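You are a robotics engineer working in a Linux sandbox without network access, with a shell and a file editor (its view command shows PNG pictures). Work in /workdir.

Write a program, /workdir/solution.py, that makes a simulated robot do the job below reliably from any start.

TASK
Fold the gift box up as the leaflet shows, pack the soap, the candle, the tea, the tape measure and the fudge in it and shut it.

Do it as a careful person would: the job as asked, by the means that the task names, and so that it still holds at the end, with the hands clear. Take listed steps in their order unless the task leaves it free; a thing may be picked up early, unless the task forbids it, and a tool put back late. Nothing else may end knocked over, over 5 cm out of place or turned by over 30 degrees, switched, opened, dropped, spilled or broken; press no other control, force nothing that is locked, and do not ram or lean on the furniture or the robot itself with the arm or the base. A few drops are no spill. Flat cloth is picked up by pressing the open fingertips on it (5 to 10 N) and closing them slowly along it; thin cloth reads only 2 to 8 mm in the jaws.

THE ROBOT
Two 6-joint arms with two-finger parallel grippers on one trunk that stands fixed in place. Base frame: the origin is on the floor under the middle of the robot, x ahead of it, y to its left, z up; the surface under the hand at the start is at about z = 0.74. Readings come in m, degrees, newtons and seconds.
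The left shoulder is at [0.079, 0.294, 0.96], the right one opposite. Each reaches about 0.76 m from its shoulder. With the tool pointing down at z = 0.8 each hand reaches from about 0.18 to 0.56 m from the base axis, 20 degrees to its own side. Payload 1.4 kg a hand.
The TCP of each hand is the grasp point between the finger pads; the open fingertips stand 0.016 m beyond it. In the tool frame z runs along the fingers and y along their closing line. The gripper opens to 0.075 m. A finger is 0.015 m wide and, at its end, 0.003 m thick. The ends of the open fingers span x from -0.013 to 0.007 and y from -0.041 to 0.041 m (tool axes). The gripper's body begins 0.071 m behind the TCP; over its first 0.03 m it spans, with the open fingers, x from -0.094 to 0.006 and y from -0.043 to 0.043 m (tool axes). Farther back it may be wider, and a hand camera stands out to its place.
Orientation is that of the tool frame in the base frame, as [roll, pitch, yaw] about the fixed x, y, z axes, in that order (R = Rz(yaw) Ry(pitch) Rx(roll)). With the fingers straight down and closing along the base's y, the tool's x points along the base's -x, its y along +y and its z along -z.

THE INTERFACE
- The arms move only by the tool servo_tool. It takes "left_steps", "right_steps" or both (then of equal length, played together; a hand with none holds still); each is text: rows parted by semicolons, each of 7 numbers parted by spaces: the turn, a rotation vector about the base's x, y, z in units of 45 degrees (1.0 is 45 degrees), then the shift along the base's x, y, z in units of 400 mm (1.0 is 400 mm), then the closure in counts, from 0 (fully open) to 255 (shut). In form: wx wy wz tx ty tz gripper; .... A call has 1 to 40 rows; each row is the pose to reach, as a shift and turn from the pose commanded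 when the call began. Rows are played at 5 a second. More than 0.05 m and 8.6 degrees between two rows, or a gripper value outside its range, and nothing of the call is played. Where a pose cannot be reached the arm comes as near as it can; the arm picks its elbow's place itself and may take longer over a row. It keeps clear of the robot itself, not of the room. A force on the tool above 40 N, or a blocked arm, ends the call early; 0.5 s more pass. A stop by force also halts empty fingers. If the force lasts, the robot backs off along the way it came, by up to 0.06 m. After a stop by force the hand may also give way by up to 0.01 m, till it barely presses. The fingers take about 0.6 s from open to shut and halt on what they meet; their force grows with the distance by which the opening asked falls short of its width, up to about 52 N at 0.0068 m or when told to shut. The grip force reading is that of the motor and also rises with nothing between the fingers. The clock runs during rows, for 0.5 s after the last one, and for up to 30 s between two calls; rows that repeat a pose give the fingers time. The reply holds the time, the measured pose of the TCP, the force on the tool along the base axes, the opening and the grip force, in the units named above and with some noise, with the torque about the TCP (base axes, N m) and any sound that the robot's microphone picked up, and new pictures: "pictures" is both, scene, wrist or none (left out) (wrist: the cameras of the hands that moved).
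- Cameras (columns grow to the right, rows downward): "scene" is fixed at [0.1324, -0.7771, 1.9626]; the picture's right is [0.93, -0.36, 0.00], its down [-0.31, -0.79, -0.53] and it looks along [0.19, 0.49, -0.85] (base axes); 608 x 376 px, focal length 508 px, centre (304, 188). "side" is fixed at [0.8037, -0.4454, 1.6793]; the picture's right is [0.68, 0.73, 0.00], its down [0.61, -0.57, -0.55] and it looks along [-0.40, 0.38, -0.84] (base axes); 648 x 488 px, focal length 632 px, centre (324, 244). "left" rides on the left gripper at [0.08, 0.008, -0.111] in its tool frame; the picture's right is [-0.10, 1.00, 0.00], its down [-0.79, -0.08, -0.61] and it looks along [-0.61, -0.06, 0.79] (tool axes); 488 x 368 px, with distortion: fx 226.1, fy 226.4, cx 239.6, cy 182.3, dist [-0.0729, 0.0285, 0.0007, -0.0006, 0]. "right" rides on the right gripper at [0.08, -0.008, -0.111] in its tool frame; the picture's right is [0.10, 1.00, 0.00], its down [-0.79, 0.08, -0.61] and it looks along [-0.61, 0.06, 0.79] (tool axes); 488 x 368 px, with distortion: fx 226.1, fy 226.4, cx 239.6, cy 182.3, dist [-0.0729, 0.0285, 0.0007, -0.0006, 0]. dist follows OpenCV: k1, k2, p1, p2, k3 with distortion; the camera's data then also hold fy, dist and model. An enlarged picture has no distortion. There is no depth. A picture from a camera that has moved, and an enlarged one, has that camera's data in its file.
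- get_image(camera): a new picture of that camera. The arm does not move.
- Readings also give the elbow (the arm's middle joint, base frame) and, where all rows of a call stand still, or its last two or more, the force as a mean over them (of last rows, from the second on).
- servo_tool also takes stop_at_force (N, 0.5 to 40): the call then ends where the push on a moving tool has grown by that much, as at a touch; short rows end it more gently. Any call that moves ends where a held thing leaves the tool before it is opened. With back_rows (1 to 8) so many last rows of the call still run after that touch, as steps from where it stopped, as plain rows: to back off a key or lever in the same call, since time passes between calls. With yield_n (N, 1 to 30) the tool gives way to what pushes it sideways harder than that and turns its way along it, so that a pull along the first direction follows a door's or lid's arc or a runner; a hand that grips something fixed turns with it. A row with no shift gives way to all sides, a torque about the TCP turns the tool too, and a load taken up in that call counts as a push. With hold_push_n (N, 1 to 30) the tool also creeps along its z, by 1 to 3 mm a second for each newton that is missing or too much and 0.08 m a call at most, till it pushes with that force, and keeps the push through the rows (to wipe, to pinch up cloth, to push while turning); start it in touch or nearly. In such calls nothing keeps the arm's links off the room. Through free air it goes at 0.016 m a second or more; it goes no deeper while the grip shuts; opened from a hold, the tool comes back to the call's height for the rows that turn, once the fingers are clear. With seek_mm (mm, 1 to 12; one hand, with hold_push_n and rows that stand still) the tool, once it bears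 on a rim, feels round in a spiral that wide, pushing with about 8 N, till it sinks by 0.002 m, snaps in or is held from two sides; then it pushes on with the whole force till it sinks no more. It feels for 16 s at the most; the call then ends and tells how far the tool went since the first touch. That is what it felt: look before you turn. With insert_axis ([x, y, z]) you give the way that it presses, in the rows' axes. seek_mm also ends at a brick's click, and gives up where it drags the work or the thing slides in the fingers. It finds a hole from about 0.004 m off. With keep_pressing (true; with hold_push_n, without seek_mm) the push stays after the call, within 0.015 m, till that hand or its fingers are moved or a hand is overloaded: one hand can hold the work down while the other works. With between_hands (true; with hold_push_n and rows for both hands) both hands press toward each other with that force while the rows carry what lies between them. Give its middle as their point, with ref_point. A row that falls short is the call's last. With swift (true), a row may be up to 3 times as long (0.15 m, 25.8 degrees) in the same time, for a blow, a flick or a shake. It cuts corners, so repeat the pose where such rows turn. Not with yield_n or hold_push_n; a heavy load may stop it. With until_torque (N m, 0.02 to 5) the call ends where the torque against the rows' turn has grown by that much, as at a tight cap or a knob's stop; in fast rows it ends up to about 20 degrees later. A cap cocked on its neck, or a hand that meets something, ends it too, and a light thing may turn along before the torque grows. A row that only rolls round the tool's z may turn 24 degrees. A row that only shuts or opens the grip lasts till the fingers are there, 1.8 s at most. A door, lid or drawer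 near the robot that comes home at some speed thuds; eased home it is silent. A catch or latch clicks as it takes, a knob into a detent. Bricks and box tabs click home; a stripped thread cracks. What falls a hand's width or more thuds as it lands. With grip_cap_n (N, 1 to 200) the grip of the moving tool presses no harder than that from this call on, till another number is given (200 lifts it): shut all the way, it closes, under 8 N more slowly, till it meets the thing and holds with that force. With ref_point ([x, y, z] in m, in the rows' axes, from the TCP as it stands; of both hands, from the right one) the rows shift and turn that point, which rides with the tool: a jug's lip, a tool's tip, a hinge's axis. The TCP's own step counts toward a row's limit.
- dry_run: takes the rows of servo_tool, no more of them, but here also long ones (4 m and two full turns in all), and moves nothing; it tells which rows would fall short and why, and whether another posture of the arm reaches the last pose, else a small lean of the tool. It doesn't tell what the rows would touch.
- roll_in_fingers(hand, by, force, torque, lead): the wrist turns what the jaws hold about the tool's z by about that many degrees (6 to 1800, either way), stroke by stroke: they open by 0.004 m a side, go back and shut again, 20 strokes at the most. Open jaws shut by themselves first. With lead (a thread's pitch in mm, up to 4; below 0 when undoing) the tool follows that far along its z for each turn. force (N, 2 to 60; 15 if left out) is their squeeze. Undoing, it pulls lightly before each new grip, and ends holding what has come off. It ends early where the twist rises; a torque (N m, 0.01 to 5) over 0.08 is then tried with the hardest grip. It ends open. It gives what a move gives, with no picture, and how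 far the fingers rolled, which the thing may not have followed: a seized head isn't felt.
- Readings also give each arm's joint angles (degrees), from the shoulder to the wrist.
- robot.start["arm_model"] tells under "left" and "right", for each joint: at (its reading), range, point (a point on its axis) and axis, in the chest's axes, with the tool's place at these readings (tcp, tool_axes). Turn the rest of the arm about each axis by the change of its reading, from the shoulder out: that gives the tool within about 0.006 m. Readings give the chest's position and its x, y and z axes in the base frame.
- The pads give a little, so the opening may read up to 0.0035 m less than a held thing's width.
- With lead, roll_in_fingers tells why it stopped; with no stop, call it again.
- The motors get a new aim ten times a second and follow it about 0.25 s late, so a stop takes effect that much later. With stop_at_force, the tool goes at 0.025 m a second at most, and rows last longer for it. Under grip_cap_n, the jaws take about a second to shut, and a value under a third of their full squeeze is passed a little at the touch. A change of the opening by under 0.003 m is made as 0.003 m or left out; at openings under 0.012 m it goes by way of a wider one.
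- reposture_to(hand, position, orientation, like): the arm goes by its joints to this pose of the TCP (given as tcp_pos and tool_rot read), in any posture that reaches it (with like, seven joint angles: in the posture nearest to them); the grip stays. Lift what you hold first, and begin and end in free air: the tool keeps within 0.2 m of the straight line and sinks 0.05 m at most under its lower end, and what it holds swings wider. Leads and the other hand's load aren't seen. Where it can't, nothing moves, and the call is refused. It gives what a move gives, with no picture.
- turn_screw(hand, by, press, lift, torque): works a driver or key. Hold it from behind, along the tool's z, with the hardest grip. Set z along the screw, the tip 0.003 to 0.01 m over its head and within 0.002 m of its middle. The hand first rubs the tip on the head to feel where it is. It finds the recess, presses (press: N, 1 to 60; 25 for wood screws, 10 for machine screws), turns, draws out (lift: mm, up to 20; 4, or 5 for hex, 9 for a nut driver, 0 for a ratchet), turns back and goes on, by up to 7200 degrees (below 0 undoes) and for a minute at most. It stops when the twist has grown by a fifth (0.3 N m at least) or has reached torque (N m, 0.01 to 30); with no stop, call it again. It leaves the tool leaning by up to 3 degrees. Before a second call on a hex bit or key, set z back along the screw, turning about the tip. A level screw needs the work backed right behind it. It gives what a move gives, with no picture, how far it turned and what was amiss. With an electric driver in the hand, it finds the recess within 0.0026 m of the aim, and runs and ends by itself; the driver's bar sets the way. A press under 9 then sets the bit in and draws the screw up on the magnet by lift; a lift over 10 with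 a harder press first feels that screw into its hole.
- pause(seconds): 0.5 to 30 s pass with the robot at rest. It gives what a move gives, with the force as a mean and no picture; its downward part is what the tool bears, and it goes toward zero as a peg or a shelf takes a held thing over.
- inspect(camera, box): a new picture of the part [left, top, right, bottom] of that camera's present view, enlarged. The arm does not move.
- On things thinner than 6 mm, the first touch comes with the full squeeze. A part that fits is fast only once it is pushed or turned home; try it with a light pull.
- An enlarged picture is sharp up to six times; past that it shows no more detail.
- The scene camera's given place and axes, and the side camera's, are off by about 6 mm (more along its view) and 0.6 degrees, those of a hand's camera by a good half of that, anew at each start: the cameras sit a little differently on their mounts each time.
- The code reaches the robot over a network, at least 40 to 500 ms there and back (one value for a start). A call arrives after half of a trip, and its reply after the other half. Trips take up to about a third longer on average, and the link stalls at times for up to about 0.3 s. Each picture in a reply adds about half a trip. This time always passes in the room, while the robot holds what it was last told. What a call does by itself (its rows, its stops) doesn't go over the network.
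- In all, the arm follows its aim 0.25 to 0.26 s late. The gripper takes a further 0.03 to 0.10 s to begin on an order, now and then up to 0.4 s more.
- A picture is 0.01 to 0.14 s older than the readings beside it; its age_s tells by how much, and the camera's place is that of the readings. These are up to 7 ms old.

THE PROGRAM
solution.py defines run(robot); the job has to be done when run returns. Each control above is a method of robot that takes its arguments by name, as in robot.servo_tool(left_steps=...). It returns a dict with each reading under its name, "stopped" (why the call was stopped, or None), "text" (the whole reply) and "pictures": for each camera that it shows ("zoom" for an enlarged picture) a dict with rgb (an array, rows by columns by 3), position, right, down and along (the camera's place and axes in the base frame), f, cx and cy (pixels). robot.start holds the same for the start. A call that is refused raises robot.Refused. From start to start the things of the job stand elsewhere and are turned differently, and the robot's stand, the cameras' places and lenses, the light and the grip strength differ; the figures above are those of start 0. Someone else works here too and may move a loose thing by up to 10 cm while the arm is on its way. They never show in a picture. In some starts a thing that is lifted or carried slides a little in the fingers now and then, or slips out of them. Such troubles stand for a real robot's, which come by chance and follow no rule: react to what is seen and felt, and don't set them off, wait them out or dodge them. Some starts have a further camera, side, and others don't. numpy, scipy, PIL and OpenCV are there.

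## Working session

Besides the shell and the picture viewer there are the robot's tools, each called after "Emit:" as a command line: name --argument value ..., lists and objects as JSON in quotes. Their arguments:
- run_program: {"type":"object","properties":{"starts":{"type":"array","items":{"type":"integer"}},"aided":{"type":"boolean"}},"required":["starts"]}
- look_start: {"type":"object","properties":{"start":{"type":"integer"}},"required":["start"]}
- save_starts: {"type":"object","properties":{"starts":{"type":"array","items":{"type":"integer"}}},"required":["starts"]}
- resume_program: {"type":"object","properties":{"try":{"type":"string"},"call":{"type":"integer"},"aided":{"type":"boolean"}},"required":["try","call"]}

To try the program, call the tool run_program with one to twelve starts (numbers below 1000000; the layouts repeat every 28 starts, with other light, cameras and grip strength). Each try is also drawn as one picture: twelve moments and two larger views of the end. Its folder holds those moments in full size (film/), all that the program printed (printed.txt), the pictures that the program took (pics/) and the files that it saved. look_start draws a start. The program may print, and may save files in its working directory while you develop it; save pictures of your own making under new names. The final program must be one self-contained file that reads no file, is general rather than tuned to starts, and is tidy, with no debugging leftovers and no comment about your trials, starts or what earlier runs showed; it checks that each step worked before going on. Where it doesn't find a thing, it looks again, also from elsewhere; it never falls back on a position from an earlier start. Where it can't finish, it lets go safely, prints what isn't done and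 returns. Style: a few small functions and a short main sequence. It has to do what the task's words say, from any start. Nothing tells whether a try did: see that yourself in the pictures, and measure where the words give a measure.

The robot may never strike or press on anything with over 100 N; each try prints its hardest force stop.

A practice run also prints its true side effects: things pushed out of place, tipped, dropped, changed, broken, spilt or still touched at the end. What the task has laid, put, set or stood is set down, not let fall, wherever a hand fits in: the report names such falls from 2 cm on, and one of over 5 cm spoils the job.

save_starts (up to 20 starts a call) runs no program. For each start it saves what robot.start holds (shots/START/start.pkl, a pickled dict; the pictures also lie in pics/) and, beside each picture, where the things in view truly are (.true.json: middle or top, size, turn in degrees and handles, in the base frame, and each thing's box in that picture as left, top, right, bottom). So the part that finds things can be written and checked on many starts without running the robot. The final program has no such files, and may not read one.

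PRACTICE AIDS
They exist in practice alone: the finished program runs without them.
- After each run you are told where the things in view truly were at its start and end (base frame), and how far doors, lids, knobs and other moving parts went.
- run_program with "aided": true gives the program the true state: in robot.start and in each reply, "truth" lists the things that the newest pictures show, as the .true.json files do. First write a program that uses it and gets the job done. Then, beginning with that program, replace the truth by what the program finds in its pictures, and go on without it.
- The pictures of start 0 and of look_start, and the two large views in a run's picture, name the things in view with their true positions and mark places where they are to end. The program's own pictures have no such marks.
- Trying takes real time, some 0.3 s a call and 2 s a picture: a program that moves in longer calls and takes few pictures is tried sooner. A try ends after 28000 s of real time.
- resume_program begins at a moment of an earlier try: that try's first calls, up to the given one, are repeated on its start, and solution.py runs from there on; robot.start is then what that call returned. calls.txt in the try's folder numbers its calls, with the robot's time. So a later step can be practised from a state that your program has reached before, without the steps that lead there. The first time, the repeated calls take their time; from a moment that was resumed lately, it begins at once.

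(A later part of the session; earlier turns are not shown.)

```bash
cd /workdir && sed -n 1561,2190p solution.py
```

```text
def ear_turns(job, name):
    hand = job.front if name[1] == 'F' else OTHER[job.front]
    places = itertools.product((-.03, .03), (.17, .22) if name[1] == 'F' else (-.045,) if job.angles['FW'] > 10 else (-.17,))
    ways, holds = [], pins(OTHER[hand], places)
    for flip in (1, -1) if job.angles[name] < 60 else (1,):
        T = ear_hold(job, name, flip, np.r_[np.linspace(job.angles[name], BEND[name], 4), 90])
        ways.append(Way(hand, np.r_[T, shift(z=.045) @ T[[0, -1]]], .03, 1.5 * (1 - flip), holds=holds, flip=flip))
    return ways


def turn_ear(job, name, way):
    hand = way.hand
    T = job.box @ ear_hold(job, name, way.flip, np.r_[np.arange(job.angles[name], BEND[name], 6), [BEND[name]] * 10, np.linspace(BEND[name], 96, 10)])
    pin(job, way, T, 14)
    seen, stood = (apply(job.box @ folded({**job.angles, **side})[name], (0, .044, 0)) for side in ({}, {PANELS[name][0]: 90}))
    over = shift(*2 * (seen - stood)[:2]) @ T[0]
    travel(job, hand, shift(z=.05) @ over, .065)
    job.move(hand, over, step=.015)
    job.play(hand, [(between(over, T[0], t), .065 * (1 - t), FREE) for t in (.2, .4, .6, .8, 1, 1)], grip_cap_n=20)
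    job.grip(hand, 0, 4)
    if job.opening(hand) < .001:
        raise Trouble('the ear is not between the fingers')
    job.play(hand, [(P, 0, FREE) for P in T[:-10]])
    job.angles[name] = 88
    job.play(hand, [(P, 0, FREE) for P in T[-10:]])
    back_off(job, hand, .035)
    back_off(job, OTHER[hand])


def fold_ear(job, name, later):
    for turns in range(5):
        if job.angles[name] > STANDS[name] - 2 * max(0, turns - 1):
            return
        way, = arrange(job, lambda: [ear_turns(job, name)], lambda: [ear_turns(job, other) for other in later])
        with attempt(job, way.hand, [name]):
            turn_ear(job, name, way)
    raise Trouble('the ear %s does not stay in' % name)


def fold_ears(job):
    for name, *later in (('RFE', 'LFE'), ('LFE',), ('RBE', 'LBE'), ('LBE',)):
        fold_ear(job, name, later)


# Front wall's angle, fold, place on the inner wall, hand's lean, gap to the front wall, push of the inner finger and of the outer one.
ROLL = [(90, 22, .024, -20, .03, 8, 0), (90, 45, .025, -20, .03, 9, 0), (89, 65, .028, -20, .03, 9, 0), (84, 82, .028, -20, .028, 9.5, -1),
        (82, 98, .028, -19, .02, 10, -1), (82, 112, .029, -16, .007, 10, 0), (83, 126, .031, -12, 0, 10, 3), (84, 140, .033, -8, 0, 9, 6),
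        (86, 150, .036, -5, 0, 9, 9)]


def begun(job):
    return job.angles['FW'] > 30 or tilt(job, 'IW') > 45


class Front(Straddle):
    """The hand across the front wall, which rises together with the inner wall as one long flap."""

    REACH = WIDTH['FW'] + WIDTH['WT'] + WIDTH['IW']

    def __init__(self, job, flip, slant):
        super().__init__(job, 'FW', 0, flip, slant)
        self.wall, self.fold = (job.angles['FW'], min(tilt(job, 'IW'), 125)) if begun(job) else (45, 11)

    def by_outer(self, B, outer, lean, opening, force=(0, 0, 0)):
        return self.jaws(B, outer - opening * unit(lean), lean, opening, (outer, force))

    def lifting(self, B):
        """The outer finger slips under the flap's edge and carries it up."""
        rows = [self.by_outer(B, vec(0, self.REACH + .014, z), -35, .05) for z in (.06, .04, .025, .012, .006, .002)]
        rows += [self.by_outer(B, vec(0, self.REACH + y, 0), -35, .05, (0, -2, -3)) for y in np.arange(.014, -.009, -.0025)]
        for angle in np.arange(2, 89, 3.5):
            radius, lean, opening, thrust = (np.interp(angle, (0, 40, 88), v) for v in ((.096, .086, .084), (-35, -30, -15), (.05, .04, .03), (4, 2, 0)))
            rows.append(self.by_outer(B, radius * unit(angle), lean, opening, 3 * min(1, angle / 12) * unit(angle + 90) - thrust * unit(angle)))
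        return rows + rows[-1:] * 2 + [self.by_outer(B, radius * unit(angle), -15, .03) for radius, angle in ((.09, 70), (.1, 55), (.12, 50), (.14, 50))]

    def wiping(self, B, wall, fold, along, lean, gap, press, inward):
        """The inner fingertip presses on the inner wall, so far along it, and the outer one keeps a gap from the front wall or backs it."""
        out = unit(wall - 90)
        inner = WIDTH['FW'] * unit(wall) + WIDTH['WT'] * unit(wall + min(.8 * fold, 80)) + along * unit(wall + fold) + CARD / 2 * unit(wall + fold - 90)
        opening = (CARD / 2 + gap - inner @ out) / (unit(lean) @ out)
        return self.jaws(B, inner, lean, opening, (inner, press * unit(wall + 90 + fold)), (inner + opening * unit(lean), -inward * out))

    def rolling(self, B):
        """The wall's top bends first, till it lies on the ears, then the inner wall. A roll that has sprung open is first stood up by the outer finger."""
        if self.fold < 50:
            keys = [(self.wall - 24, self.fold, .023, -20, .03, 0, 0), (self.wall + 12, self.fold, .021, -20, .03, 2, 0), (90, self.fold, .021, -20, .03, 3, 0)]
            rows, keys = [], keys + [key for key in ROLL if key[1] > self.fold]
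        else:
            rows = [self.by_outer(B, .04 * unit(angle) + CARD / 2 * unit(angle - 90), np.interp(angle, (50, 90), (-35, -22)), WIDE, 4 * ramp(angle, self.wall, 90) * unit(angle + 90))
                    for angle in np.arange(self.wall - 22, 91, 4)]
            keys = [(90, self.fold - 20, .03, -22, 0, 0, 4)] + [(*key[:4], 0, key[5], max(3, key[6])) for key in ROLL if key[1] > self.fold]
        rows += [self.wiping(B, *key) for a, b in zip(keys, keys[1:]) for key in np.linspace(a, b, 4, endpoint=False)] + [self.wiping(B, *keys[-1])]
        return [(rows[0][0] @ shift(z=-back), *rows[0][1:]) for back in (.07, .045, .02)] + rows

    def pinching(self, B, *keys):
        """The fingers on both sides of the rolled wall, for each opening, height, push down and lean toward the inside."""
        rows = [self.by_outer(B, vec(0, CARD / 2, height), lean, max(width, .011), (0, -3, -downward)) for width, height, downward, lean in keys]
        return [(T, key[0], push) for (T, _, push), key in zip(rows, keys)]


def front_rolls(job):
    ways, holds = [], []
    for yaw, slant in ((0, -15), (180, 15), (0, 0), (180, 0), (270, 0)):
        T = shift(0, .025, CARD) @ spin('y', slant) @ spin('x', -26 if slant or yaw == 270 else -16) @ spin('z', yaw) @ DOWN
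        holds.append(Way(OTHER[job.front], np.array([T, shift(z=.07) @ T]), 0, 0 if slant else 3, [(0, .025, 0)], [18]))
    for flip, slant in itertools.product((1, -1), (-15, 0, 15)):
        front = Front(job, flip, slant)
        rows = front.pinching(np.eye(4), (.02, .004, 0, 0)) + front.rolling(np.eye(4))[::-1] + ([] if begun(job) else front.lifting(np.eye(4)))
        ways.append(Way(job.front, np.array([row[0] for row in rows[::6]]), .05, abs(slant) * .2, [(0, -.085, 0), (0, -.21, 0)], [14], holds, front=front))
    return ways


def roll_front(job, way):
    """Roll the inner wall over till its tabs meet the floor, pinch it, at its foot or higher up, to bring them over their slots, and draw it down."""
    hand, other, front = way.hand, job.arms[OTHER[way.hand]], way.front
    lifting, rolling = front.lifting(job.box), front.rolling(job.box)
    pin(job, way, np.array([row[0] for row in lifting + rolling]), 18)
    pinned = other.goal, other.width, other.push

    def work(rows, cap):
        with contextlib.suppress(Slipped):
            job.play_together({hand: rows, other.hand: [pinned] * len(rows)}, grip_cap_n=cap)

    if not begun(job):
        travel(job, hand, lifting[0][0], lifting[0][1], height=.06)
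        job.play(hand, lifting)
        job.angles.update(tilted('IW', 12), FW=44)
    travel(job, hand, rolling[0][0], rolling[0][1], height=.08)
    job.play(hand, rolling[:-24], grip_cap_n=14)
    job.angles.update(tilted('IW', 93), FW=50)
    for k in range(-24, 0, 4):
        work(rolling[k:][:4] + [rolling[k + 3]], 14)
    for height, force in ((.005, 16), (.024, 0)) * 2:
        work(front.pinching(job.box, *((.031, height, force * part, 0) for part in (.25, .5, .75, 1, 1, 1))), 200)
        work(front.pinching(job.box, *((width, height, 1, 0) for width in (.026, .02, .014, 0, 0, 0, 0, 0))), 200)
        if .0065 < job.opening(hand) < .013:
            job.angles.update(tilted('IW', 178), FW=89, RS=89, LS=89, RFE=90, LFE=90)
            work(front.pinching(job.box, *[(.013, .022, 0, 0)] * 5), 200)
            work(front.pinching(job.box, *[(0, .022, 0, 0)] * 5, *[(0, .02, 22 * part, 12 * part) for part in (.2, .4, .6, .8, 1, 1, 1, 1, .5, 0)]), 16)
            if job.clicks:
                break
    back_off(job, hand, .03 if job.clicks else WIDE)
    back_off(job, other.hand)


def presses(y, force):
    """The shut fingers on the top of the box, so far along its middle line."""
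    ways = []
    for hand, yaw, slant in itertools.product(SIDE, (90, 270), (-10, 0, 10)):
        T = shift(0, y, .052) @ spin('y', slant) @ spin('z', yaw) @ DOWN
        ways.append(Way(hand, np.array([T, shift(z=.055) @ T]), 0, abs(slant) * .2, [(0, y, 0)], [force]))
    return ways


def press_down(job, way):
    """True if the fingers get down to the height of the walls."""
    T, above = way.poses(job.box)
    rest(job, OTHER[way.hand])
    travel(job, way.hand, above, 0, height=.1)
    job.settle(way.hand)
    job.move(way.hand, shift(z=.012) @ T, step=.01)
    job.press(way.hand, T, down(way.forces[0] + 3))
    height = job.arms[way.hand].tip()[2, 3]
    back_off(job, way.hand, by=.04)
    return height < .061


def lock_front(job):
    for tries in range(5):
        if job.clicks:
            break
        if tries % 2 and job.angles['FW'] > 78 and tilt(job, 'IW') > 160:
            step, ways = press_down, lambda job: presses(WALL + .001, 23)
        else:
            step, ways = roll_front, front_rolls
            if not begun(job):
                fold_panel(job, 'IW')
        way, = arrange(job, lambda: [ways(job)])
        with attempt(job, way.hand, ['FW', 'IW']):
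            step(job, way)
    if not job.clicks:
        raise Trouble('the inner wall does not click in')
    job.angles.update(FW=90, WT=90, IW=90)


# ---------------------------------------------------------------- moving the things

LOW_HOLD = .008
LOW_CARRY = .045


def grips(name, slants, skews=(0,), shifts=(0,)):
    """Fingertip poses in a thing's frame, across its narrow side, and how much each is worth less."""
    turn, slant, skew, back = (a.ravel() for a in np.meshgrid(np.arange(0, 360, THINGS[name].alike), slants, skews, shifts))
    G = spin('z', turn) @ shift(-back, 0, LOW_HOLD + abs(slant) * 1e-4) @ spin('z', skew) @ spin('y', -slant) @ DOWN
    return G, abs(slant) * .1 + abs(skew) * .2 + back * 200


def free_of_others(job, name, T, width):
    """Whether the fingers, open so wide, miss the other things."""
    P = apply(T, [(x, y * (width / 2 + .004), 0) for x in (-.015, .006) for y in (1, -1)])
    free = np.ones(T.shape[:-2], bool)
    for other, place in job.things.items():
        if other != name:
            free &= (abs(apply(inv(place), P)[..., :2]) > np.array([THINGS[other].length, THINGS[other].width]) / 2 + .002).any(-1).all(-1)
    return free


def opening_for(job, name):
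    """How wide to open the jaws round a thing: in the box there is little room."""
    return THINGS[name].width + .013 if floor_under(job, job.things[name]) else WIDE


def picking(job, name, hand, G):
    T, width, card = job.things[name] @ G, opening_for(job, name), apply(job.box, rim(job.angles, .01))
    free = free_of_others(job, name, T, width - .005) & [clear_of_box(P, width, card) > .001 for P in T]
    return np.min([ease(job, hand, P, WIDE) for P in (T, T @ shift(z=-.08), shift(z=.06) @ T)], 0) - 10 * ~free


def plan_carry(job, name, places, worth, G, cost):
    """The best score, hand, grip and place to take a thing to."""
    found = []
    for hand in SIDE:
        pick = picking(job, name, hand, G)
        for k in np.flatnonzero(pick > 1):
            put = np.minimum(ease(job, hand, places @ G[k], .06), ease(job, hand, shift(z=.06) @ places @ G[k], .06))
            score = np.where(put > 3, np.minimum(np.minimum(put, pick[k]), 12) - cost[k] + worth, -99)
            found.append((score.max(), hand, G[k], places[score.argmax()]))
    return max(found, key=lambda f: f[0], default=(-99, None, None, None))


def reach_for(job, name, hand, G):
    """Bring the open hand over a thing and look. True if it lies about where the grip was planned for."""
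    before = job.things[name]
    rest(job, OTHER[hand])
    travel(job, hand, before @ G @ shift(z=-.08), WIDE)
    return look_for(job, name, hand) and (apart(before, job.things[name]) < (.012, .17)).all()


def carry(job, name, hand, G, place, height):
    """Take a thing to a place, with the fingertips so high on the way. True if it was set down there."""
    thing, arm, done = THINGS[name], job.arms[hand], False
    if not reach_for(job, name, hand, G):
        return False
    T = shift(z=floor_under(job, job.things[name])) @ job.things[name] @ G
    try:
        job.move(hand, T @ shift(z=-.045), T, step=.012, width=opening_for(job, name), hold=1)
        job.grip(hand, 0, 7, grip_cap_n=thing.squeeze)
        if abs(job.opening(hand) - thing.width) < .01:
            x, _, z = (inv(T) @ arm.tip())[:3, 3]
            job.move(hand, shift(z=height if floor_under(job, T) else LOW_CARRY) @ T, step=.015)
            T = place @ G @ shift(x, 0, z)
            travel(job, hand, shift(z=height) @ T, height=height, low=LOW_CARRY)
            job.move(hand, shift(z=.026) @ T, step=.012)
            job.settle(hand)
            job.move(hand, T, step=.006, hold=1)
            job.things[name], done = planar(*place[:2, 3], heading(place)), True
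    except Trouble as trouble:
        if not arm.width and not isinstance(trouble, Slipped):
            with contextlib.suppress(Trouble):
                job.move(hand, shift(z=T[2, 3] - arm.goal[2, 3]) @ arm.goal, step=.006)
    job.grip(hand, min(WIDE, max(job.opening(hand), thing.width - .002) + .008), 4, grip_cap_n=200)
    out = arm.goal @ shift(z=-.025)
    job.move(hand, out, shift(z=max(0, .09 - out[2, 3])) @ out, step=.012)
    look_for(job, name, hand)
    return done


def way_to_draw(job, name, hand):
    """The shift that brings a thing nearer to a shoulder without meeting anything."""
    centre = job.things[name][:3, 3]
    pulls = apply(spin('z', bearing(hand, centre) + np.arange(-45, 46, 15)), (-.08, 0, 0))
    others = np.vstack([apply(job.box, rim(job.angles))] + [apply(T, THINGS[other].outline()) for other, T in job.things.items() if other != name])
    gaps = norm((centre + pulls)[:, None] - others).min(-1) - THINGS[name].radius
    return pulls[np.argmax(gaps.clip(max=.01) - .5 * norm(centre + pulls - SHOULDER[hand]))]


def tips_on_top(job, name, hand, pull):
    """A pose with the shut fingertips on a thing's middle. The hand reaches farthest when it is rolled on its side."""
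    centre = job.things[name][:3, 3]
    beyond, lean, roll = (a.ravel() for a in np.meshgrid((.008, .002, -.004), np.arange(30, 63, 4), (-100, -90, 90, 100)))
< truncated lines 282-310 >
...:3, 3] - centre) < .015)


def parking(job, name):
    """Places at the table's ends, and what each is worth."""
    x, y, turn = (a.ravel() for a in np.meshgrid(job.edge + np.arange(.06, .34, .015), [.44, .47, .5, .53, .56], np.arange(-60, 300, 30)))
    y = y * np.sign(job.things[name][1, 3])
    P = planar(x, y, turn)
    free = (off_leaflet(job, P[:, :3, 3]) > .1) & (y > job.ends[0] + .06) & (y < job.ends[1] - .06) & (np.hypot(x - .06, abs(y) - .3) < .53)
    free &= norm(P[:, None, :3, 3] - apply(job.box, rim(job.angles))).min(-1) > .06
    for other, place in job.things.items():
        if other != name:
            free &= norm(P[:, :2, 3] - place[:2, 3]) > .092
    way = np.degrees(np.arctan2(abs(y) - .3, x - .06)) * np.sign(y)
    return P[free], (60 * (abs(y) - .53) - 30 * (x - job.edge) - .05 * abs(wrap(turn - way, 180)))[free]


def clear_table(job):
    """Put the things at the table's ends, where they are in easy reach and out of the blank's way."""
    left = [name for name in THINGS if abs(job.things[name][1, 3]) < .485
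            or max(picking(job, name, hand, grips(name, (0, 8, 16))[0]).max() for hand in SIDE) < 8]
    for _ in range(16):
        if not left:
            return look_at_box(job, job.front)
        left.sort(key=lambda name: -abs(job.things[name][1, 3]))
        for name in left:
            score, hand, G, place = plan_carry(job, name, *parking(job, name), *grips(name, (-10, 0, 10, 20, 30, 40, 48), (-25, 0, 25), (0, .012)))
            if score > -50:
                if carry(job, name, hand, G, place, LOW_CARRY):
                    left.remove(name)
                break
        else:
            draw_nearer(job, left[0])
    raise Trouble('the things cannot be cleared away')


def in_box(job, name, slack=0.):
    """Whether a thing lies in the box, clear of where the lid's wings and flap go."""
    P = apply(inv(job.box) @ job.things[name], THINGS[name].outline())
    return (abs(P[:, :2] - (0, .005)) < (.079 + slack, .084 + slack)).all()


def placings(job, name):
    """The ways to put a thing in its slot, held so that it can also be picked up."""
    x, y, turn, lean = THINGS[name].slot
    slot = shift(x, y, CARD) @ spin('z', turn) @ shift(z=.001 * (lean != 0) + LOW_HOLD) @ spin('x', lean) @ shift(z=-LOW_HOLD)
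    ways = []
    for hand, slant in itertools.product(SIDE, (-8, 0, 8, 16, 24)):
        G, cost = grips(name, [slant])
        pick = picking(job, name, hand, G)
        for flip in (0, 180) * int(pick.max() > 3):
            T = slot @ spin('z', flip) @ G[0]
            ways.append(Way(hand, np.array([T, shift(z=.07) @ T]), .06, cost[0] + max(0, 10 - pick.max()), grip=G[pick.argmax()]))
    return ways


def pack(job, name):
    for tries in range(6):
        way, = arrange(job, lambda: [placings(job, name)], lambda: [placings(job, other) for other in job.things if not in_box(job, other)])
        carry(job, name, way.hand, way.grip, way.poses(job.box)[0] @ inv(way.grip), .072)
        look_at_box(job, way.hand)
        T = inv(job.box) @ job.things[name]
        if in_box(job, name, .003 * tries):
            return
    raise Trouble('the %s is not in the box' % name)


def pack_all(job):
    job.packing = True
    for name in list(job.things):
        pack(job, name)
        del job.things[name]


# ---------------------------------------------------------------- shutting the lid

HANDOVER = 150
SPRUNG = {'BW': 47, 'LID': 45}
LID_STATES = (17, 0), (45, 0), (45, 22), (47, 45), (20, 45), (58, 50), (70, 60), (86, 84), (88, 93)
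NARROW = .063

# The lid's swing, the outer fingertip's place before the flap's crease, its push on the flap, the other's on the lid, the hand's lean and its opening.
TUCK = [(150, -.008, 8, 1.5, 23, NARROW), (150, -.008, 10, 1.5, 23, NARROW), (160, -.008, 10, 1.5, 23, NARROW), (167, -.008, 9, 2, 23, NARROW),
        (169, -.008, 8, 3.5, 21, NARROW), (171, -.008, 0, 5, 12, WIDE), (176, -.007, 0, 6, 0, WIDE), (181, -.007, 0, 9, -6, WIDE)]


def swung(job, angle, low=False):
    """The panels' frames with the lid swung up so far from the table, 180 being shut. Under a push low down, the back wall bends first."""
    back = min(88, angle - 48) if low else np.interp(angle, (0, 40, 95, 130, 150, 180), (0, 30, 66, 80, 86, 88))
    return folded({**job.angles, 'BW': back, 'LID': angle - back})


def swing(job):
    return job.angles['BW'] + job.angles['LID']


def wall_holds(job, grip=True):
    """The hand grips the front wall from above, or stands before it as a stop, leaning out of the lid's way."""
    ways, place = [], shift(0, WALL, .027) if grip else shift(y=-.101) @ spin('x', 25)
    for yaw, slant in itertools.product((0, 180), (-24, -12, 0, 12, 24)):
        T = place @ spin('y', slant) @ spin('z', yaw) @ DOWN
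        near = shift(y=0 if grip else -.022, z=.01) @ T
        ways.append(Way(job.front, np.array([T, near, shift(z=.05) @ near]), .04 * grip, abs(slant) * .1, [place[:3, 3] * (1, 1, 0)], [8]))
    return ways


def flap_hold(job, B, angle, grip):
    """The flap between the fingers. A pull along the lid keeps it straight, so that it is the back wall that bends."""
    frames = swung(job, angle)
    T = B @ frames['LF'] @ shift(y=.017) @ spin('x', 90) @ spin('z', grip[0]) @ spin('y', grip[1])
    return T, 0, np.r_[np.interp(angle, (3, 12, 35, 60), (0, 5, 5, 2)) * (B @ frames['LID'])[:3, 1], 0, 0, 0]


def flap_lifts(job):
    ways = []
    for *grip, top in itertools.product((0, 180), (-30, -15, 0, 15, 30), (63, 54, 45)):
        T = np.array([flap_hold(job, np.eye(4), angle, grip)[0] for angle in (0, top / 2, top)])
        ways.append(Way(OTHER[job.front], np.r_[T, T[:2] @ shift(z=-.05)], .04, abs(grip[1]) * .1 + (63 - top) ** 2 / 36, grip=grip, top=top))
    return ways


def from_behind(tip, lean, yaw, slant):
    return pose(tip) @ spin('x', -lean) @ spin('y', slant) @ spin('z', yaw) @ DOWN


def behind_lid(job, B, angle, grip, low):
    """The shut fingers on the lid's outside: low down if it stands, else from its far end they slide toward the crease as it comes over."""
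    L = swung(job, angle, low)['LID']
    along, lean = .018 if low else np.interp(angle, (0, 100, HANDOVER), (.148, .148, .08)), np.interp(angle - 30 * low, (30, 90), (42, 30))
    tip = apply(L, (0, along, -CARD / 2 - .003 * np.cos(np.radians(angle / 2))))
    return B @ from_behind(tip, lean, *grip), 0, np.r_[(6 if low else .2 / along) * np.clip(angle / HANDOVER, 0, 1) * (B @ L)[:3, 2], 0, 0, 0]


def behind_box(B, grip, gap, force=0., height=.038):
    return B @ from_behind((0, .098 + gap, height), 30, *grip), 0, np.r_[-force * B[:3, 1], 0, 0, 0]


def lid_sweeps(job):
    ways, low = [], swing(job) > 75
    angles = np.arange(max(6, swing(job) - 33), HANDOVER - 12 * low + 1, 3)
    for grip in itertools.product((0, 180), (-15, 0, 15)):
        T = np.array([behind_lid(job, np.eye(4), angle, grip, low)[0] for angle in np.linspace(*angles[[0, -1]], 5)] + [behind_box(np.eye(4), grip, 0)[0]])
        ways.append(Way(OTHER[job.front], np.r_[T, T[:2] @ shift(z=-.06)], 0, abs(grip[1]) * .05, grip=grip, angles=angles, low=low))
    return ways


def astride_edge(job, B, grip, angle, out, tuck=0., press=1.5, lean=23, width=NARROW):
    """The hand across the lid's front edge: one fingertip on the lid, the other before the flap. It lets the flap go by opening."""
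    L = B @ swung(job, angle)['LID'] @ shift(0, WIDTH['LID'] + out - .058, -CARD / 2)
    T = L @ spin('x', lean) @ shift(y=width / 2) @ spin('y', grip[1]) @ spin('z', grip[0])
    return T, width, wrench(T, (apply(L @ spin('x', lean), (0, width, 0)), -tuck * L[:3, 1]), (L[:3, 3], press * L[:3, 2]))


def flap_tucks(job):
    """The hand slants more than the one behind the lid, so that their bodies keep apart."""
    ways = []
    for grip in itertools.product((0, 180), (-30, 30)):
        T = np.array([astride_edge(job, np.eye(4), grip, *key)[0] for key in (TUCK[-1], TUCK[4], TUCK[0], (HANDOVER, .036))])
        ways.append(Way(job.front, np.r_[T, shift(z=.05) @ T[-1:]], WIDE, forces=[12], grip=grip))
    return ways


def hold_wall(job, way):
    T, near, above = way.poses(job.box)
    travel(job, way.hand, above, way.width)
    job.move(way.hand, near, T, step=.012)
    job.grip(way.hand, 0, 5, grip_cap_n=40)
    job.play(way.hand, [(T, 0, down(force)) for force in (2, 4, 6, 8, 8)])


def leave_wall(job, way):
    arm = job.arms[way.hand]
    job.play(way.hand, [(arm.goal, 0, FREE)] * 2 + [(arm.goal, .75 * way.width, FREE)] * 3, grip_cap_n=200)
    job.move(way.hand, shift(z=.035) @ arm.goal, pose(job.box[:3, :3] @ (0, -.1, .06)) @ arm.goal, step=.015)


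def raise_lid(job, hold, way):
    """Lift the lid by its flap, so that it stays high enough for a fingertip to get under it."""
    rows = [flap_hold(job, job.box, angle, way.grip) for angle in np.arange(swing(job), way.top + 1, 3)]
    rest(job, way.hand)
    hold_wall(job, hold)
    travel(job, way.hand, rows[0][0] @ shift(z=-.055), .04)
    job.move(way.hand, rows[0][0], step=.012)
    job.grip(way.hand, 0, 5, grip_cap_n=30)
    job.angles.update(BW=17, LID=0)
    job.play(way.hand, rows + rows[-1:] * 3)
    job.play(way.hand, [(T, 0, FREE) for T, *_ in rows[:int(.3 * len(rows)):-2]])
    back_off(job, way.hand, .05, .055)
    leave_wall(job, hold)


def sweep_lid(job, way, hold):
    """Push the lid up and over, while the other hand holds the box for as long as the lid leaves it room."""
    hand, rows = way.hand, [behind_lid(job, job.box, angle, way.grip, way.low) for angle in way.angles]
    behind, held = pose(.06 * job.box[:3, 1]) @ rows[0][0], len(rows) if way.low else (way.angles < 118).sum()
    hold_wall(job, hold)
    travel(job, hand, shift(z=.08) @ behind, 0, height=.07)
    job.move(hand, behind, rows[0][0], step=.02)
    job.play(hand, rows[:held])
    job.angles.update(SPRUNG)
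    leave_wall(job, hold)
    rest(job, hold.hand)
    job.play(hand, rows[held - 1:])


def tuck_flap(job, way, sweep):
    """One hand takes the lid over, folds the flap in and lowers it behind the front wall, while the other backs the box."""
    hand, B, flap = way.hand, job.box, np.radians(job.angles['LF'])
    edge = functools.partial(astride_edge, job, B, way.grip)
    meets, clear = .025 / np.tan(flap) + .002, .04 * np.cos(flap) + .016
    travel(job, hand, shift(z=.05) @ edge(HANDOVER, clear)[0], NARROW, height=.12)
    job.play(hand, job.line(hand, edge(HANDOVER, clear)[0], step=.01) + [edge(HANDOVER, clear)] * 2)
    goal = job.arms[sweep.hand].goal
    job.move(sweep.hand, pose(B[:3, :3] @ (0, .01, .02)) @ goal, behind_box(B, sweep.grip, .02, 0, .085)[0], behind_box(B, sweep.grip, .015)[0], step=.02)
    keys = [(HANDOVER, out, 0, 1.5, 23, NARROW) for out in (clear, meets)] + TUCK
    for a, b in zip(keys, keys[1:]):
        steps = np.linspace(a, b, 7)[1:]
        with contextlib.suppress(Slipped):
            job.play_together({hand: [edge(*key) for key in steps], sweep.hand: [behind_box(B, sweep.grip, 0, key[2]) for key in steps]})
    easing = [edge(180, -.007, 0, press, -6, WIDE) for press in (12, 12, 8, 4, 0)]
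    job.play(hand, easing + job.line(hand, shift(z=.05) @ easing[-1][0], step=.008, hold=2))
    job.move(sweep.hand, behind_box(B, sweep.grip, .02)[0], behind_box(B, sweep.grip, .03, 0, .09)[0], step=.015)


def find_lid(job):
    """With the arms out of the way, see whether the lid has stayed shut or how far it has sprung back."""
    for hand in SIDE:
        rest(job, hand)
    for _ in range(3):
        box, states = job.box, [{**job.angles, 'BW': back, 'LID': lid, 'LF': 91 if lid > 80 else 55} for back, lid in LID_STATES]
        view = picture(job, 'scene', apply(box, np.vstack([rim(angles) for angles in states])))
        job.angles = job.sight.likeliest(view, box, states)
        look_at_box(job, job.front, {name: job.angles[name] for name in SPRUNG}, .015)
        if job.seen and apart(box, job.box)[0] < .012:
            break


def shut_lid(job):
    for tries in range(8):
        if swing(job) > 160:
            way, = arrange(job, lambda: [presses(-.055, 12)])
            with contextlib.suppress(Trouble):
                home = press_down(job, way)
                find_lid(job)
                if home and swing(job) > 165:
                    return
            lift_hands(job)
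            continue
        if swing(job) < 9 - min(tries, 2):
            fold_up(job, *[name for name in ('LLW', 'RLW') if job.angles[name] < 83])
            hold, lift, *_ = arrange(job, lambda: [wall_holds(job), flap_lifts(job), lid_sweeps(job), flap_tucks(job)])
            with attempt(job, lift.hand, SPRUNG):
                raise_lid(job, hold, lift)
            continue
        sweep, tuck, hold = arrange(job, lambda: [lid_sweeps(job), flap_tucks(job), wall_holds(job, swing(job) <= 75)])
        try:
            sweep_lid(job, sweep, hold)
            tuck_flap(job, tuck, sweep)
        except Trouble as trouble:
            lift_hands(job)
        find_lid(job)
    raise Trouble('the lid does not stay shut')


# ---------------------------------------------------------------- the job


class Job(Rig):
    """The robot, and what it knows of the table and all that is on it."""

    def __init__(self, robot):
        super().__init__(robot)
        self.sight, self.gains = Sight(robot.start), {}
        eye = np.subtract(robot.start['pictures']['scene']['position'], (0, 0, .74))
        self.aside = {hand: out_of_sight(arm, eye) for hand, arm in self.arms.items()}
        self.angles = dict.fromkeys(PANELS, 0.)
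        self.things, self.front, self.mishaps, self.packing = {}, None, 0, False


def persist(job, step):
    """Do a step. After trouble, take the hands away, look afresh and go on from what is seen."""
    for tries in range(3):
        try:
            if tries and job.front:
                take_hands_away(job)
                look_at_box(job, job.front, slid=.015)
            job.mishaps = tries
            return step(job)
        except Trouble as trouble:
            if tries == 2:
                raise


def take_hands_away(job):
    lift_hands(job)
    for hand in SIDE:
        with contextlib.suppress(Trouble):
            rest(job, hand)


STEPS = {'finding the box and the things': survey,
         'making room': clear_table,
         'folding the sides up': lambda job: fold_up(job, 'LS', 'RS'),
         'turning the ears in': fold_ears,
         'rolling the front wall in': lock_front,
         "folding the lid's flap and wings up": lambda job: fold_up(job, 'LF', 'LLW', 'RLW'),
         'packing': pack_all,
         'shutting the lid': shut_lid}


def run(robot):
    job, left = Job(robot), list(STEPS)
    try:
        while left:
            persist(job, STEPS[left[0]])
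            left.pop(0)
        print('The box is folded, packed and shut.')
    except Trouble as trouble:
        print('Stopped, as %s. Not done: %s.' % (trouble, ', '.join(left)))
        take_hands_away(job)
```

```bash
cd /workdir && sed -n 1838,1875p solution.py; grep -n "truth" solution.py; cat tmp/simall.sh; cat dev/fake.py; ls tmp | head -80
```

```text
def tips_on_top(job, name, hand, pull):
    """A pose with the shut fingertips on a thing's middle. The hand reaches farthest when it is rolled on its side."""
    centre = job.things[name][:3, 3]
    beyond, lean, roll = (a.ravel() for a in np.meshgrid((.008, .002, -.004), np.arange(30, 63, 4), (-100, -90, 90, 100)))
    T = pose(centre - beyond[:, None] * pull / norm(pull) + (0, 0, HEIGHT + .002)) @ spin('z', bearing(hand, centre)) @ spin('y', -lean) @ spin('z', roll) @ DOWN
    bare = copy.copy(job)
    bare.things = {other: P for other, P in job.things.items() if other != name}
    score = np.min([ease(bare, hand, pose(d) @ T, 0) for d in (np.zeros(3), pull, (0, 0, .04))], 0)
    if not (score > 0).any():
        job.things[name] = search_table(job, name)
        raise Trouble('the %s is out of reach' % name)
    k = np.argmax(score.clip(max=8) - 99 * (score < 0) - .2 * lean + 300 * beyond + RANDOM.uniform(0, 2 * job.mishaps, len(T)))
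    return T[k]


def draw_nearer(job, name):
    """Pull a thing that no grip reaches toward the robot."""
    centre = job.things[name][:3, 3]
    hand = min(SIDE, key=lambda hand: norm(SHOULDER[hand] - centre))
    pull = way_to_draw(job, name, hand)
    T, push = tips_on_top(job, name, hand, pull), down((3, 6)[job.mishaps % 2])
    if reach_for(job, name, hand, inv(job.things[name]) @ shift(z=.02) @ T):
        T = pose(job.things[name][:3, 3] - centre) @ T
        job.move(hand, shift(z=.03) @ T, shift(z=.01) @ T, step=.012, width=0, hold=1)
        job.settle(hand)
        with contextlib.suppress(Trouble):
            job.press(hand, T, push)
            job.move(hand, pose(pull) @ T, step=.006, push=push + np.r_[25 * pull, 0, 0, 0])
            job.things[name] = pose(pull) @ job.things[name]
        job.move(hand, shift(z=.04) @ job.arms[hand].goal, shift(z=.04) @ job.arms[hand].goal @ shift(z=-.04), step=.012)
        job.grip(hand, WIDE, 1)
        look_for(job, name, hand)
        job.mishaps = (job.mishaps + 1) * int(norm(job.things[name][:3, 3] - centre) < .015)


def parking(job, name):
    """Places at the table's ends, and what each is worth."""
    x, y, turn = (a.ravel() for a in np.meshgrid(job.edge + np.arange(.06, .34, .015), [.44, .47, .5, .53, .56], np.arange(-60, 300, 30)))
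#!/bin/bash
printf '%s\n' "$@" | OMP_NUM_THREADS=1 OPENBLAS_NUM_THREADS=1 xargs -P 2 -I{} sh -c 'python3 tmp/sim.py {} > /tmp/sim_{}.txt 2>&1'
for r in "$@"; do echo "$r $(grep -o 'edge [0-9.]*' runs/$r/out.txt | head -1): drags $(grep -c '^drag' /tmp/sim_$r.txt) leads $(grep -c '^lead' /tmp/sim_$r.txt) draws $(grep -c '^draw' /tmp/sim_$r.txt) leeway $(grep -c '!!' /tmp/sim_$r.txt) cpu $(grep '^==' /tmp/sim_$r.txt | awk '{s+=$5} END {print s}') $(grep '^==' /tmp/sim_$r.txt | tail -1) $(grep 'TROUBLE\|Error' /tmp/sim_$r.txt | head -1)"; done
"""Kinematic stand-in for dry checks: python3 dev/fake.py START"""
import sys, pickle, json, glob, os, runpy, numpy as np
sys.path.insert(0, '/workdir/dev')
from kin import *
class Fake:
    class Refused(Exception): pass
    def __init__(self, n):
        self.start = pickle.load(open('/workdir/shots/%d/start.pkl' % n, 'rb'))
        tr = {t['name']: t for f in glob.glob('/workdir/shots/%d/pics/*.true.json' % n) for t in json.load(open(f))['things']}
        self.now = dict(self.start); self.start['truth'] = list(tr.values())
        self.T = {h: fk(h, joints(h, self.start)) for h in SIDE}; self.calls = 0
    def servo_tool(self, **k):
        self.calls += 1
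        r = dict(self.now, stopped=None, text='')
        for h in SIDE:
            if h + '_steps' in k:
                rows = np.array([x.split() for x in k[h + '_steps'].split(';')], float)
                for x in rows:
                    T = pose(self.T[h][:3, 3] + .4 * x[3:6], Rotation.from_rotvec(x[:3] * np.pi / 4).as_matrix() @ self.T[h][:3, :3])
                    if leeway(ik(h, T)) < .01: print('call', self.calls, h, 'leeway', round(leeway(ik(h, T)), 1), T[:3, 3].round(3), np.degrees(ik(h, T)).round())
                self.T[h] = T; q = np.degrees(ik(h, T)); s = SIDE[h]
                r[h + '_joint angles'] = [-s * q[0], q[1], 0, q[2] + 90, q[3] + 90, s * q[4] + 90, s * q[5]]
                r[h + '_grip_width'] = max(.06 if k.get("grip_cap_n", 99) < 19 else .003, .075 * (1 - rows[-1, 6] / 255)); r['time_s'] += .2 * len(rows) + .8
        self.now = r
        return r
    def inspect(self, **k): return {'pictures': {'zoom': self.start['pictures']['left']}}
    def dry_run(self, **k): return {'text': 'every row is in reach'}
    def get_image(self, camera): return {'pictures': {camera: self.start['pictures'][camera]}, 'truth': self.start['truth']}
    def pause(self, seconds): self.now['time_s'] += seconds; return dict(self.now)
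if __name__ == '__main__':
    os.makedirs('/tmp/fk', exist_ok=True); os.chdir('/tmp/fk')
    f = Fake(int(sys.argv[1]))
    runpy.run_path('/workdir/solution.py')['run'](f)
    print('ok', f.calls)
a.png
a.py
blk.py
c1.py
cal.py
cal2.py
cal_005_start36.pkl
cal_005_start8.pkl
cl.sh
d1.py
d5.py
dl.py
dry.py
dry2.pkl
dry2.py
dry3.py
dry4.py
e.py
e_all.py
e_fail.py
e_main.py
e_pinch.py
e_pinch2.py
ed.py
far.py
far2.py
fr.py
g1.py
g2.py
g3.py
g4.py
g5.py
geo.py
kin0.py
lay.py
lay1.txt
lay2.py
lg.sh
lib.py
lid_old.py
m.png
map.py
map2.py
o.sh
occ.py
ortho.py
ortho2.py
out.txt
p.py
p1.py
p2.py
p3.py
p4.py
scenes0.png
scenes1.png
scenes2.png
show.py
sight_old.py
sim.py
simall.sh
smoke.py
st.py
sum.sh
t.py
t1.py
t2.py
t3.py
t4.py
t5.py
t6.py
t9.py
v1.py
v2.py
v3.py
veval.py
vl.py
vrep.py
vrun.sh
vset.py
vshow.py
```

```bash
cd /workdir && cat > tmp/lint.py <<'EOF'
import ast, builtins, symtable, sys, re, collections
src = open(sys.argv[1]).read()
top = symtable.symtable(src, 'x', 'exec')
defined = {s.get_name() for s in top.get_symbols() if s.is_assigned() or s.is_imported() or s.is_namespace()}
used = set()
def walk(t):
    for s in t.get_symbols():
        if s.is_referenced() and (s.is_global() or t is top):
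            used.add(s.get_name())
            if s.get_name() not in defined and not hasattr(builtins, s.get_name()):
                print('UNDEFINED', t.get_name(), s.get_name())
    for c in t.get_children():
        walk(c)
walk(top)
print('unused globals', defined - used)
tree = ast.parse(src)
for f in ast.walk(tree):
    if isinstance(f, ast.FunctionDef):
        st = {n.id for n in ast.walk(f) if isinstance(n, ast.Name) and isinstance(n.ctx, ast.Store)} | {a.arg for a in f.args.args} | {h.name for h in ast.walk(f) if isinstance(h, ast.ExceptHandler) and h.name}
        ld = {n.id for n in ast.walk(f) if isinstance(n, ast.Name) and isinstance(n.ctx, ast.Load)}
        if st - ld - {'_', 'self'}:
            print('unused local', f.name, st - ld - {'_', 'self'})
st = {n.attr for n in ast.walk(tree) if isinstance(n, ast.Attribute) and isinstance(n.ctx, ast.Store)} | {m.name for c in ast.walk(tree) if isinstance(c, ast.ClassDef) for m in c.body if isinstance(m, ast.FunctionDef)}
ld = {n.attr for n in ast.walk(tree) if isinstance(n, ast.Attribute) and isinstance(n.ctx, ast.Load)}
print('unused attrs', st - ld)
names = collections.Counter(n.name for n in tree.body if isinstance(n, (ast.FunctionDef, ast.ClassDef)))
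print('dups', [k for k, v in names.items() if v > 1])
print('job attrs read but never set', {n.attr for n in ast.walk(tree) if isinstance(n, ast.Attribute) and getattr(n.value, 'id', '') in ('job', 'self', 'view', 'arm', 'sight', 'way', 'stroke', 'thing', 'front')} - st)
EOF
python3 tmp/lint.py solution.py; grep -n "truth\|true" dev/{kin,rig,box,things,view,sight,find,plan,look,slide,fold,tray,pack,lid,job,main}.py | cut -c1-200; sed -n 1,138p dev/dbg.py | cut -c1-170
```

```text
unused globals {'_', 'run', 'STAND', 'map_coordinates'}
unused local pack {'T'}
unused local shut_lid {'trouble'}
unused local persist {'trouble'}
unused attrs {'counts', 'belied', 'fits', 'wait'}
dups []
job attrs read but never set {'REACH', 'stroke', 'low', 'top', 'flip', '__dict__'}


import pickle, base64, time
np.set_printoptions(precision=4, suppress=True, linewidth=170)
_LOG = open('out.txt', 'w')
_N = [0]; MAXCALLS = 1020
def log(*a):
    print(*a, file=_LOG, flush=True)
def box_pose(truth):
    b = {t['name']: t for t in truth}
    if 'gift box' not in b: return None
    c, yaw = np.array(b['gift box']['centre']), b['gift box']['yaw']
    if 'gift box lid' in b and 'centre' in b['gift box lid']:
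        d = np.array(b['gift box lid']['centre']) - c
        y2 = np.degrees(np.arctan2(d[1], d[0])) - 90
        if norm(d[:2]) > .2 and abs(wrap(y2 - yaw)) < .8: yaw = y2
    return planar(*c[:2], yaw)
def short(n):
    return ''.join(w[0] for w in n.split()).upper() if n not in ('lid',) else 'LID'
def true_angles(r):
    return {short(t['name'][9:]): round(t['now'], 1) for t in r.get('truth', []) if 'now' in t}
def cal8(g):
    x = np.array([0.01322, 0.00102, -0.00486, 0.0014, -0.02191, 0.00088, -0.01167, 0.00363, 0.00643, 0.0281, 0.00969, -0.00982, -0.00143, -0.00138, -0.01006, -0.0001, 0.0
    for h, k in (('left', 6), ('right', 18)):
        a = g.arms[h]
        a.stand = pose((0, 0, .22)) @ twist(x[:6]) @ pose((0, 0, -.96)); a.offset = x[k:k + 6]; a.goal = a.tip()
I_ = lambda v: ','.join('%.0f' % x for x in v)
_A = {}
def changed(g):
    new = {k: v for k, v in true_angles(g.now).items() if abs(v - _A.get(k, 0)) > .7}
    _A.update(new)
    return ' '.join('%s=%.1f' % kv for kv in sorted(new.items()))
def note(g, tag=''):
    B = g.box
    log('[%d %.0fs]' % (_N[0], g.now['time_s']), tag, changed(g),
        *['| %s %s d %s F %s w %.1f f %.0f' % (h[0], I_((inv(B) @ a.tip())[:3, 3] * 1000), I_(B[:3, :3].T @ (a.tip() - a.goal)[:3, 3] * 1000), I_(B[:3, :3].T @ g.now[h + 
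          g.now[h + '_grip_width'] * 1000, g.now[h + '_grasp_force']) for h, a in g.arms.items() if a.goal[2, 3] < .1])
_SH = []
def closeup(g, h, w=60, c=(240, 160)):
    z = g.robot.inspect(camera=h, box=[c[0] - w, c[1] - w * 3 // 4, c[0] + w, c[1] + w * 3 // 4])
    add_shot(z['pictures']['zoom']['rgb'][::-1, ::-1])
def fixed_view(g, cam='side', at=(0, 0, .02), w=70):
    if not hasattr(g, '_fv'):
        try: g._fv = cam, g.robot.get_image(camera=cam)['pictures'][cam]
        except g.robot.Refused: g._fv = 'scene', g.robot.get_image(camera='scene')['pictures']['scene']
    cam, p = g._fv
    X = np.array([p['right'], p['down'], p['along']]) @ (apply(g.box, at) + (0, 0, .74) - p['position'])
    c = (p['cx'] + p['f'] * X[0] / X[2], p['cy'] + p['f'] * X[1] / X[2])
    z = g.robot.inspect(camera=cam, box=[int(v) for v in (c[0] - w, c[1] - w * 3 // 4, c[0] + w, c[1] + w * 3 // 4)])
    add_shot(z['pictures']['zoom']['rgb']); g.now = dict(g.now, truth=z.get('truth', []) + g.robot.get_image(camera='scene').get('truth', [])); return z
def add_shot(im, n=4):
    im = cv2.resize(np.ascontiguousarray(im), (400, 300), interpolation=cv2.INTER_AREA)
    im = (255 * (im / 255.) ** .7).astype(np.uint8).copy()
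    cv2.putText(im, str(len(_SH)), (4, 16), 0, .6, (255, 255, 0), 2)
    _SH.append(im); S = _SH + [0 * im] * (-len(_SH) % n)
    cv2.imwrite('sheet.png', np.vstack([np.hstack(S[i:i + n]) for i in range(0, len(S), n)])[..., ::-1])
class Counted:
    def __init__(self, robot):
        self.robot, self.start, self.Refused = robot, robot.start, robot.Refused
    def __getattr__(self, name):
        def call(**k):
            _N[0] += 1
            if _N[0] > MAXCALLS: raise RuntimeError('too many calls')
            r = self.last = getattr(self.robot, name)(**k)
            for l in r.get('text', '').split('\n'):
                if not l.startswith(('time_s', 'left_', 'right_', 'chest', 'left joints', 'right joints', 'truth', 'stops so far')) and l.strip() and name in ('servo_tool
            return r
        return call
def checkpoint(g, name, say=1):
    d = {k: v for k, v in g.__dict__.items() if k not in ('robot', 'now', 'arms', 'pics', 'sight', 'scene')}
    d['_sight'] = g.sight.__dict__; d['_scene'] = {k: getattr(g.scene, k) for k in ('camera', 'q', 'given', 'lens', 'dist', 'size')} if hasattr(g, 'scene') else None
    pickle.dump((_N[0], d, {h: a.__dict__ for h, a in g.arms.items()}), open('cp_%s.pkl' % name, 'wb'))
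    if say: log('CHECKPOINT', name, _N[0])
def restore(g, blob):
    _N[0], d, arms = pickle.loads(base64.b64decode(blob))
    g.sight.__dict__.update(d.pop('_sight')); g.scene = View.__new__(View); g.scene.__dict__.update(d.pop('_scene')); g.__dict__.update({'mishaps': 0, 'stops': 0, 'packin
    g.angles = {k: float(v) for k, v in g.angles.items()}
    for h, a in arms.items(): g.arms[h].adrift = False; g.arms[h].__dict__.update(a if 'way' in a else dict(a, way=np.sign(a['lead']), lead=np.sign(a['lead'])))
def stages(robot, steps):
    r = Counted(robot)
    if RESUME and 'left_joint angles' not in r.start: r.start = r.pause(seconds=.5); extra = 1
    else: extra = 0
    if not RESUME: g = Job(r)
    else:
        g = Job.__new__(Job); Rig.__init__(g, r); g.sight = Sight.__new__(Sight)
        done, blob = RESUME[min(RESUME, key=lambda t: abs(t + .7 * extra - r.start['time_s']))]
        restore(g, blob); _N[0] += extra; steps = steps[[n for n, _ in steps].index(done) + 1:]
    try:
        for name, step in steps:
            persist(g, step); checkpoint(g, name)
    except Trouble as e:
        log('TROUBLE', e)
    except Exception:
        import traceback; log(traceback.format_exc())
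_V = []
def keep_view(job, view, shot):
    r = job.robot.last; _V.append(r.get('truth', []))
    d = dict(n=_N[0], camera=view.camera, shot={k: v for k, v in shot.items() if k != 'rgb'}, png=cv2.imencode('.png', shot['rgb'])[1], gains=job.gains[view.camera], q=vi
             x=job.sight.x.copy(), P=job.sight.P.copy(), angles=dict(job.angles), box=getattr(job, 'box', None), mounts=job.sight.mounts,
             read={h: joints(h, job.now) for h in SIDE}, rawq={h: a.q for h, a in job.arms.items()}, way={h: a.way for h, a in job.arms.items()}, time=job.now['time_s'], 
    with open('views.pkl', 'ab') as f: pickle.dump(d, f)
_TAG = [None]
FALLBACK = False
_look_at_box, _look_for, _survey = look_at_box, look_for, survey
def survey(job):
    _survey(job)
    t = box_pose(_V[-1])
    if t is not None: job.D = job.box @ inv(t)
    log('time', job.now['time_s'], 'edge %.3f' % job.edge, I_(np.array(job.ends) * 1000), 'box', I_(job.box[:2, 3] * 1000), '%.0f' % heading(job.box))
def look_at_box(job, hand, turned=(), slid=.008):
    _TAG[0] = (hand, list(turned), slid); before = job.box; t0 = time.process_time()
    _look_at_box(job, hand, turned, slid); _TAG[0] = None
    truth = _V[-2] + _V[-1]; t = box_pose(truth); M = inv(before) @ job.box
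    s = '[%d %.0fs %.1f] look moved %s fits %d/%d%s' % (_N[0], job.now['time_s'], time.process_time() - t0, I_(np.r_[M[:2, 3] * 1000, heading(M)]), *job.sight.counts.sum(
    A = true_angles({'truth': truth})
    if t is None or not hasattr(job, 'D'):
        s += ' ' + ' '.join('%s=%.0f' % (n, job.angles[n]) for n in NAMES if n in turned or abs(job.angles[n] - _A.get(n, 0)) > 3); _A.update(job.angles)
    else:
        E = inv(job.D @ t) @ job.box; s += ' err %s,%.1f' % (I_(E[:2, 3] * 1000), heading(E))
        if norm(E[:2, 3]) > .007 or abs(heading(E)) > 2.5:
            s += ' BOXWRONG'
            if FALLBACK: job.box = job.D @ t
        if 'IW' in A and 'WT' in A: A['IW'] = A['WT'] = (A['IW'] + A['WT']) / 2
        for n, a in A.items():
            e = job.angles[n] - a; bad = abs(e) > (3 if n in ('IW', 'WT') else 6)
            if n != 'WT' and (n in turned or abs(e) > 3 or abs(a - _A.get(n, 0)) > 2): s += ' %s=%.1f(%+.1f)%s' % (n, a, e, '!' * int(bad)); _A[n] = a
            if bad and FALLBACK: job.angles[n] = float(a)
    log(s); checkpoint(job, str(_N[0]), 0)
def look_for(job, name, hand):
    _TAG[0] = name; before = job.things[name]
    seen = _look_for(job, name, hand); _TAG[0] = None
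    t = [t for t in _V[-1] if t['name'] == name]; M = inv(before) @ job.things[name]
    s = '[%d %.0fs] %s moved %s' % (_N[0], job.now['time_s'], name, I_(np.r_[M[:2, 3] * 1000, heading(M)]))
    if t and hasattr(job, 'D'):
        E = inv(job.D @ planar(*t[0]['centre'][:2], t[0]['yaw'])) @ job.things[name]; s += ' err %s z %.0f' % (I_(np.r_[E[:2, 3] * 1000, wrap(heading(E), THINGS[name].ali
    log(s)
    return seen
ALL = [('survey', survey), ('clear', clear_table), ('sides', lambda j: fold_up(j, 'LS', 'RS')), ('ears', fold_ears), ('front', lock_front), ('wings', lambda j: fold_up(j,
```

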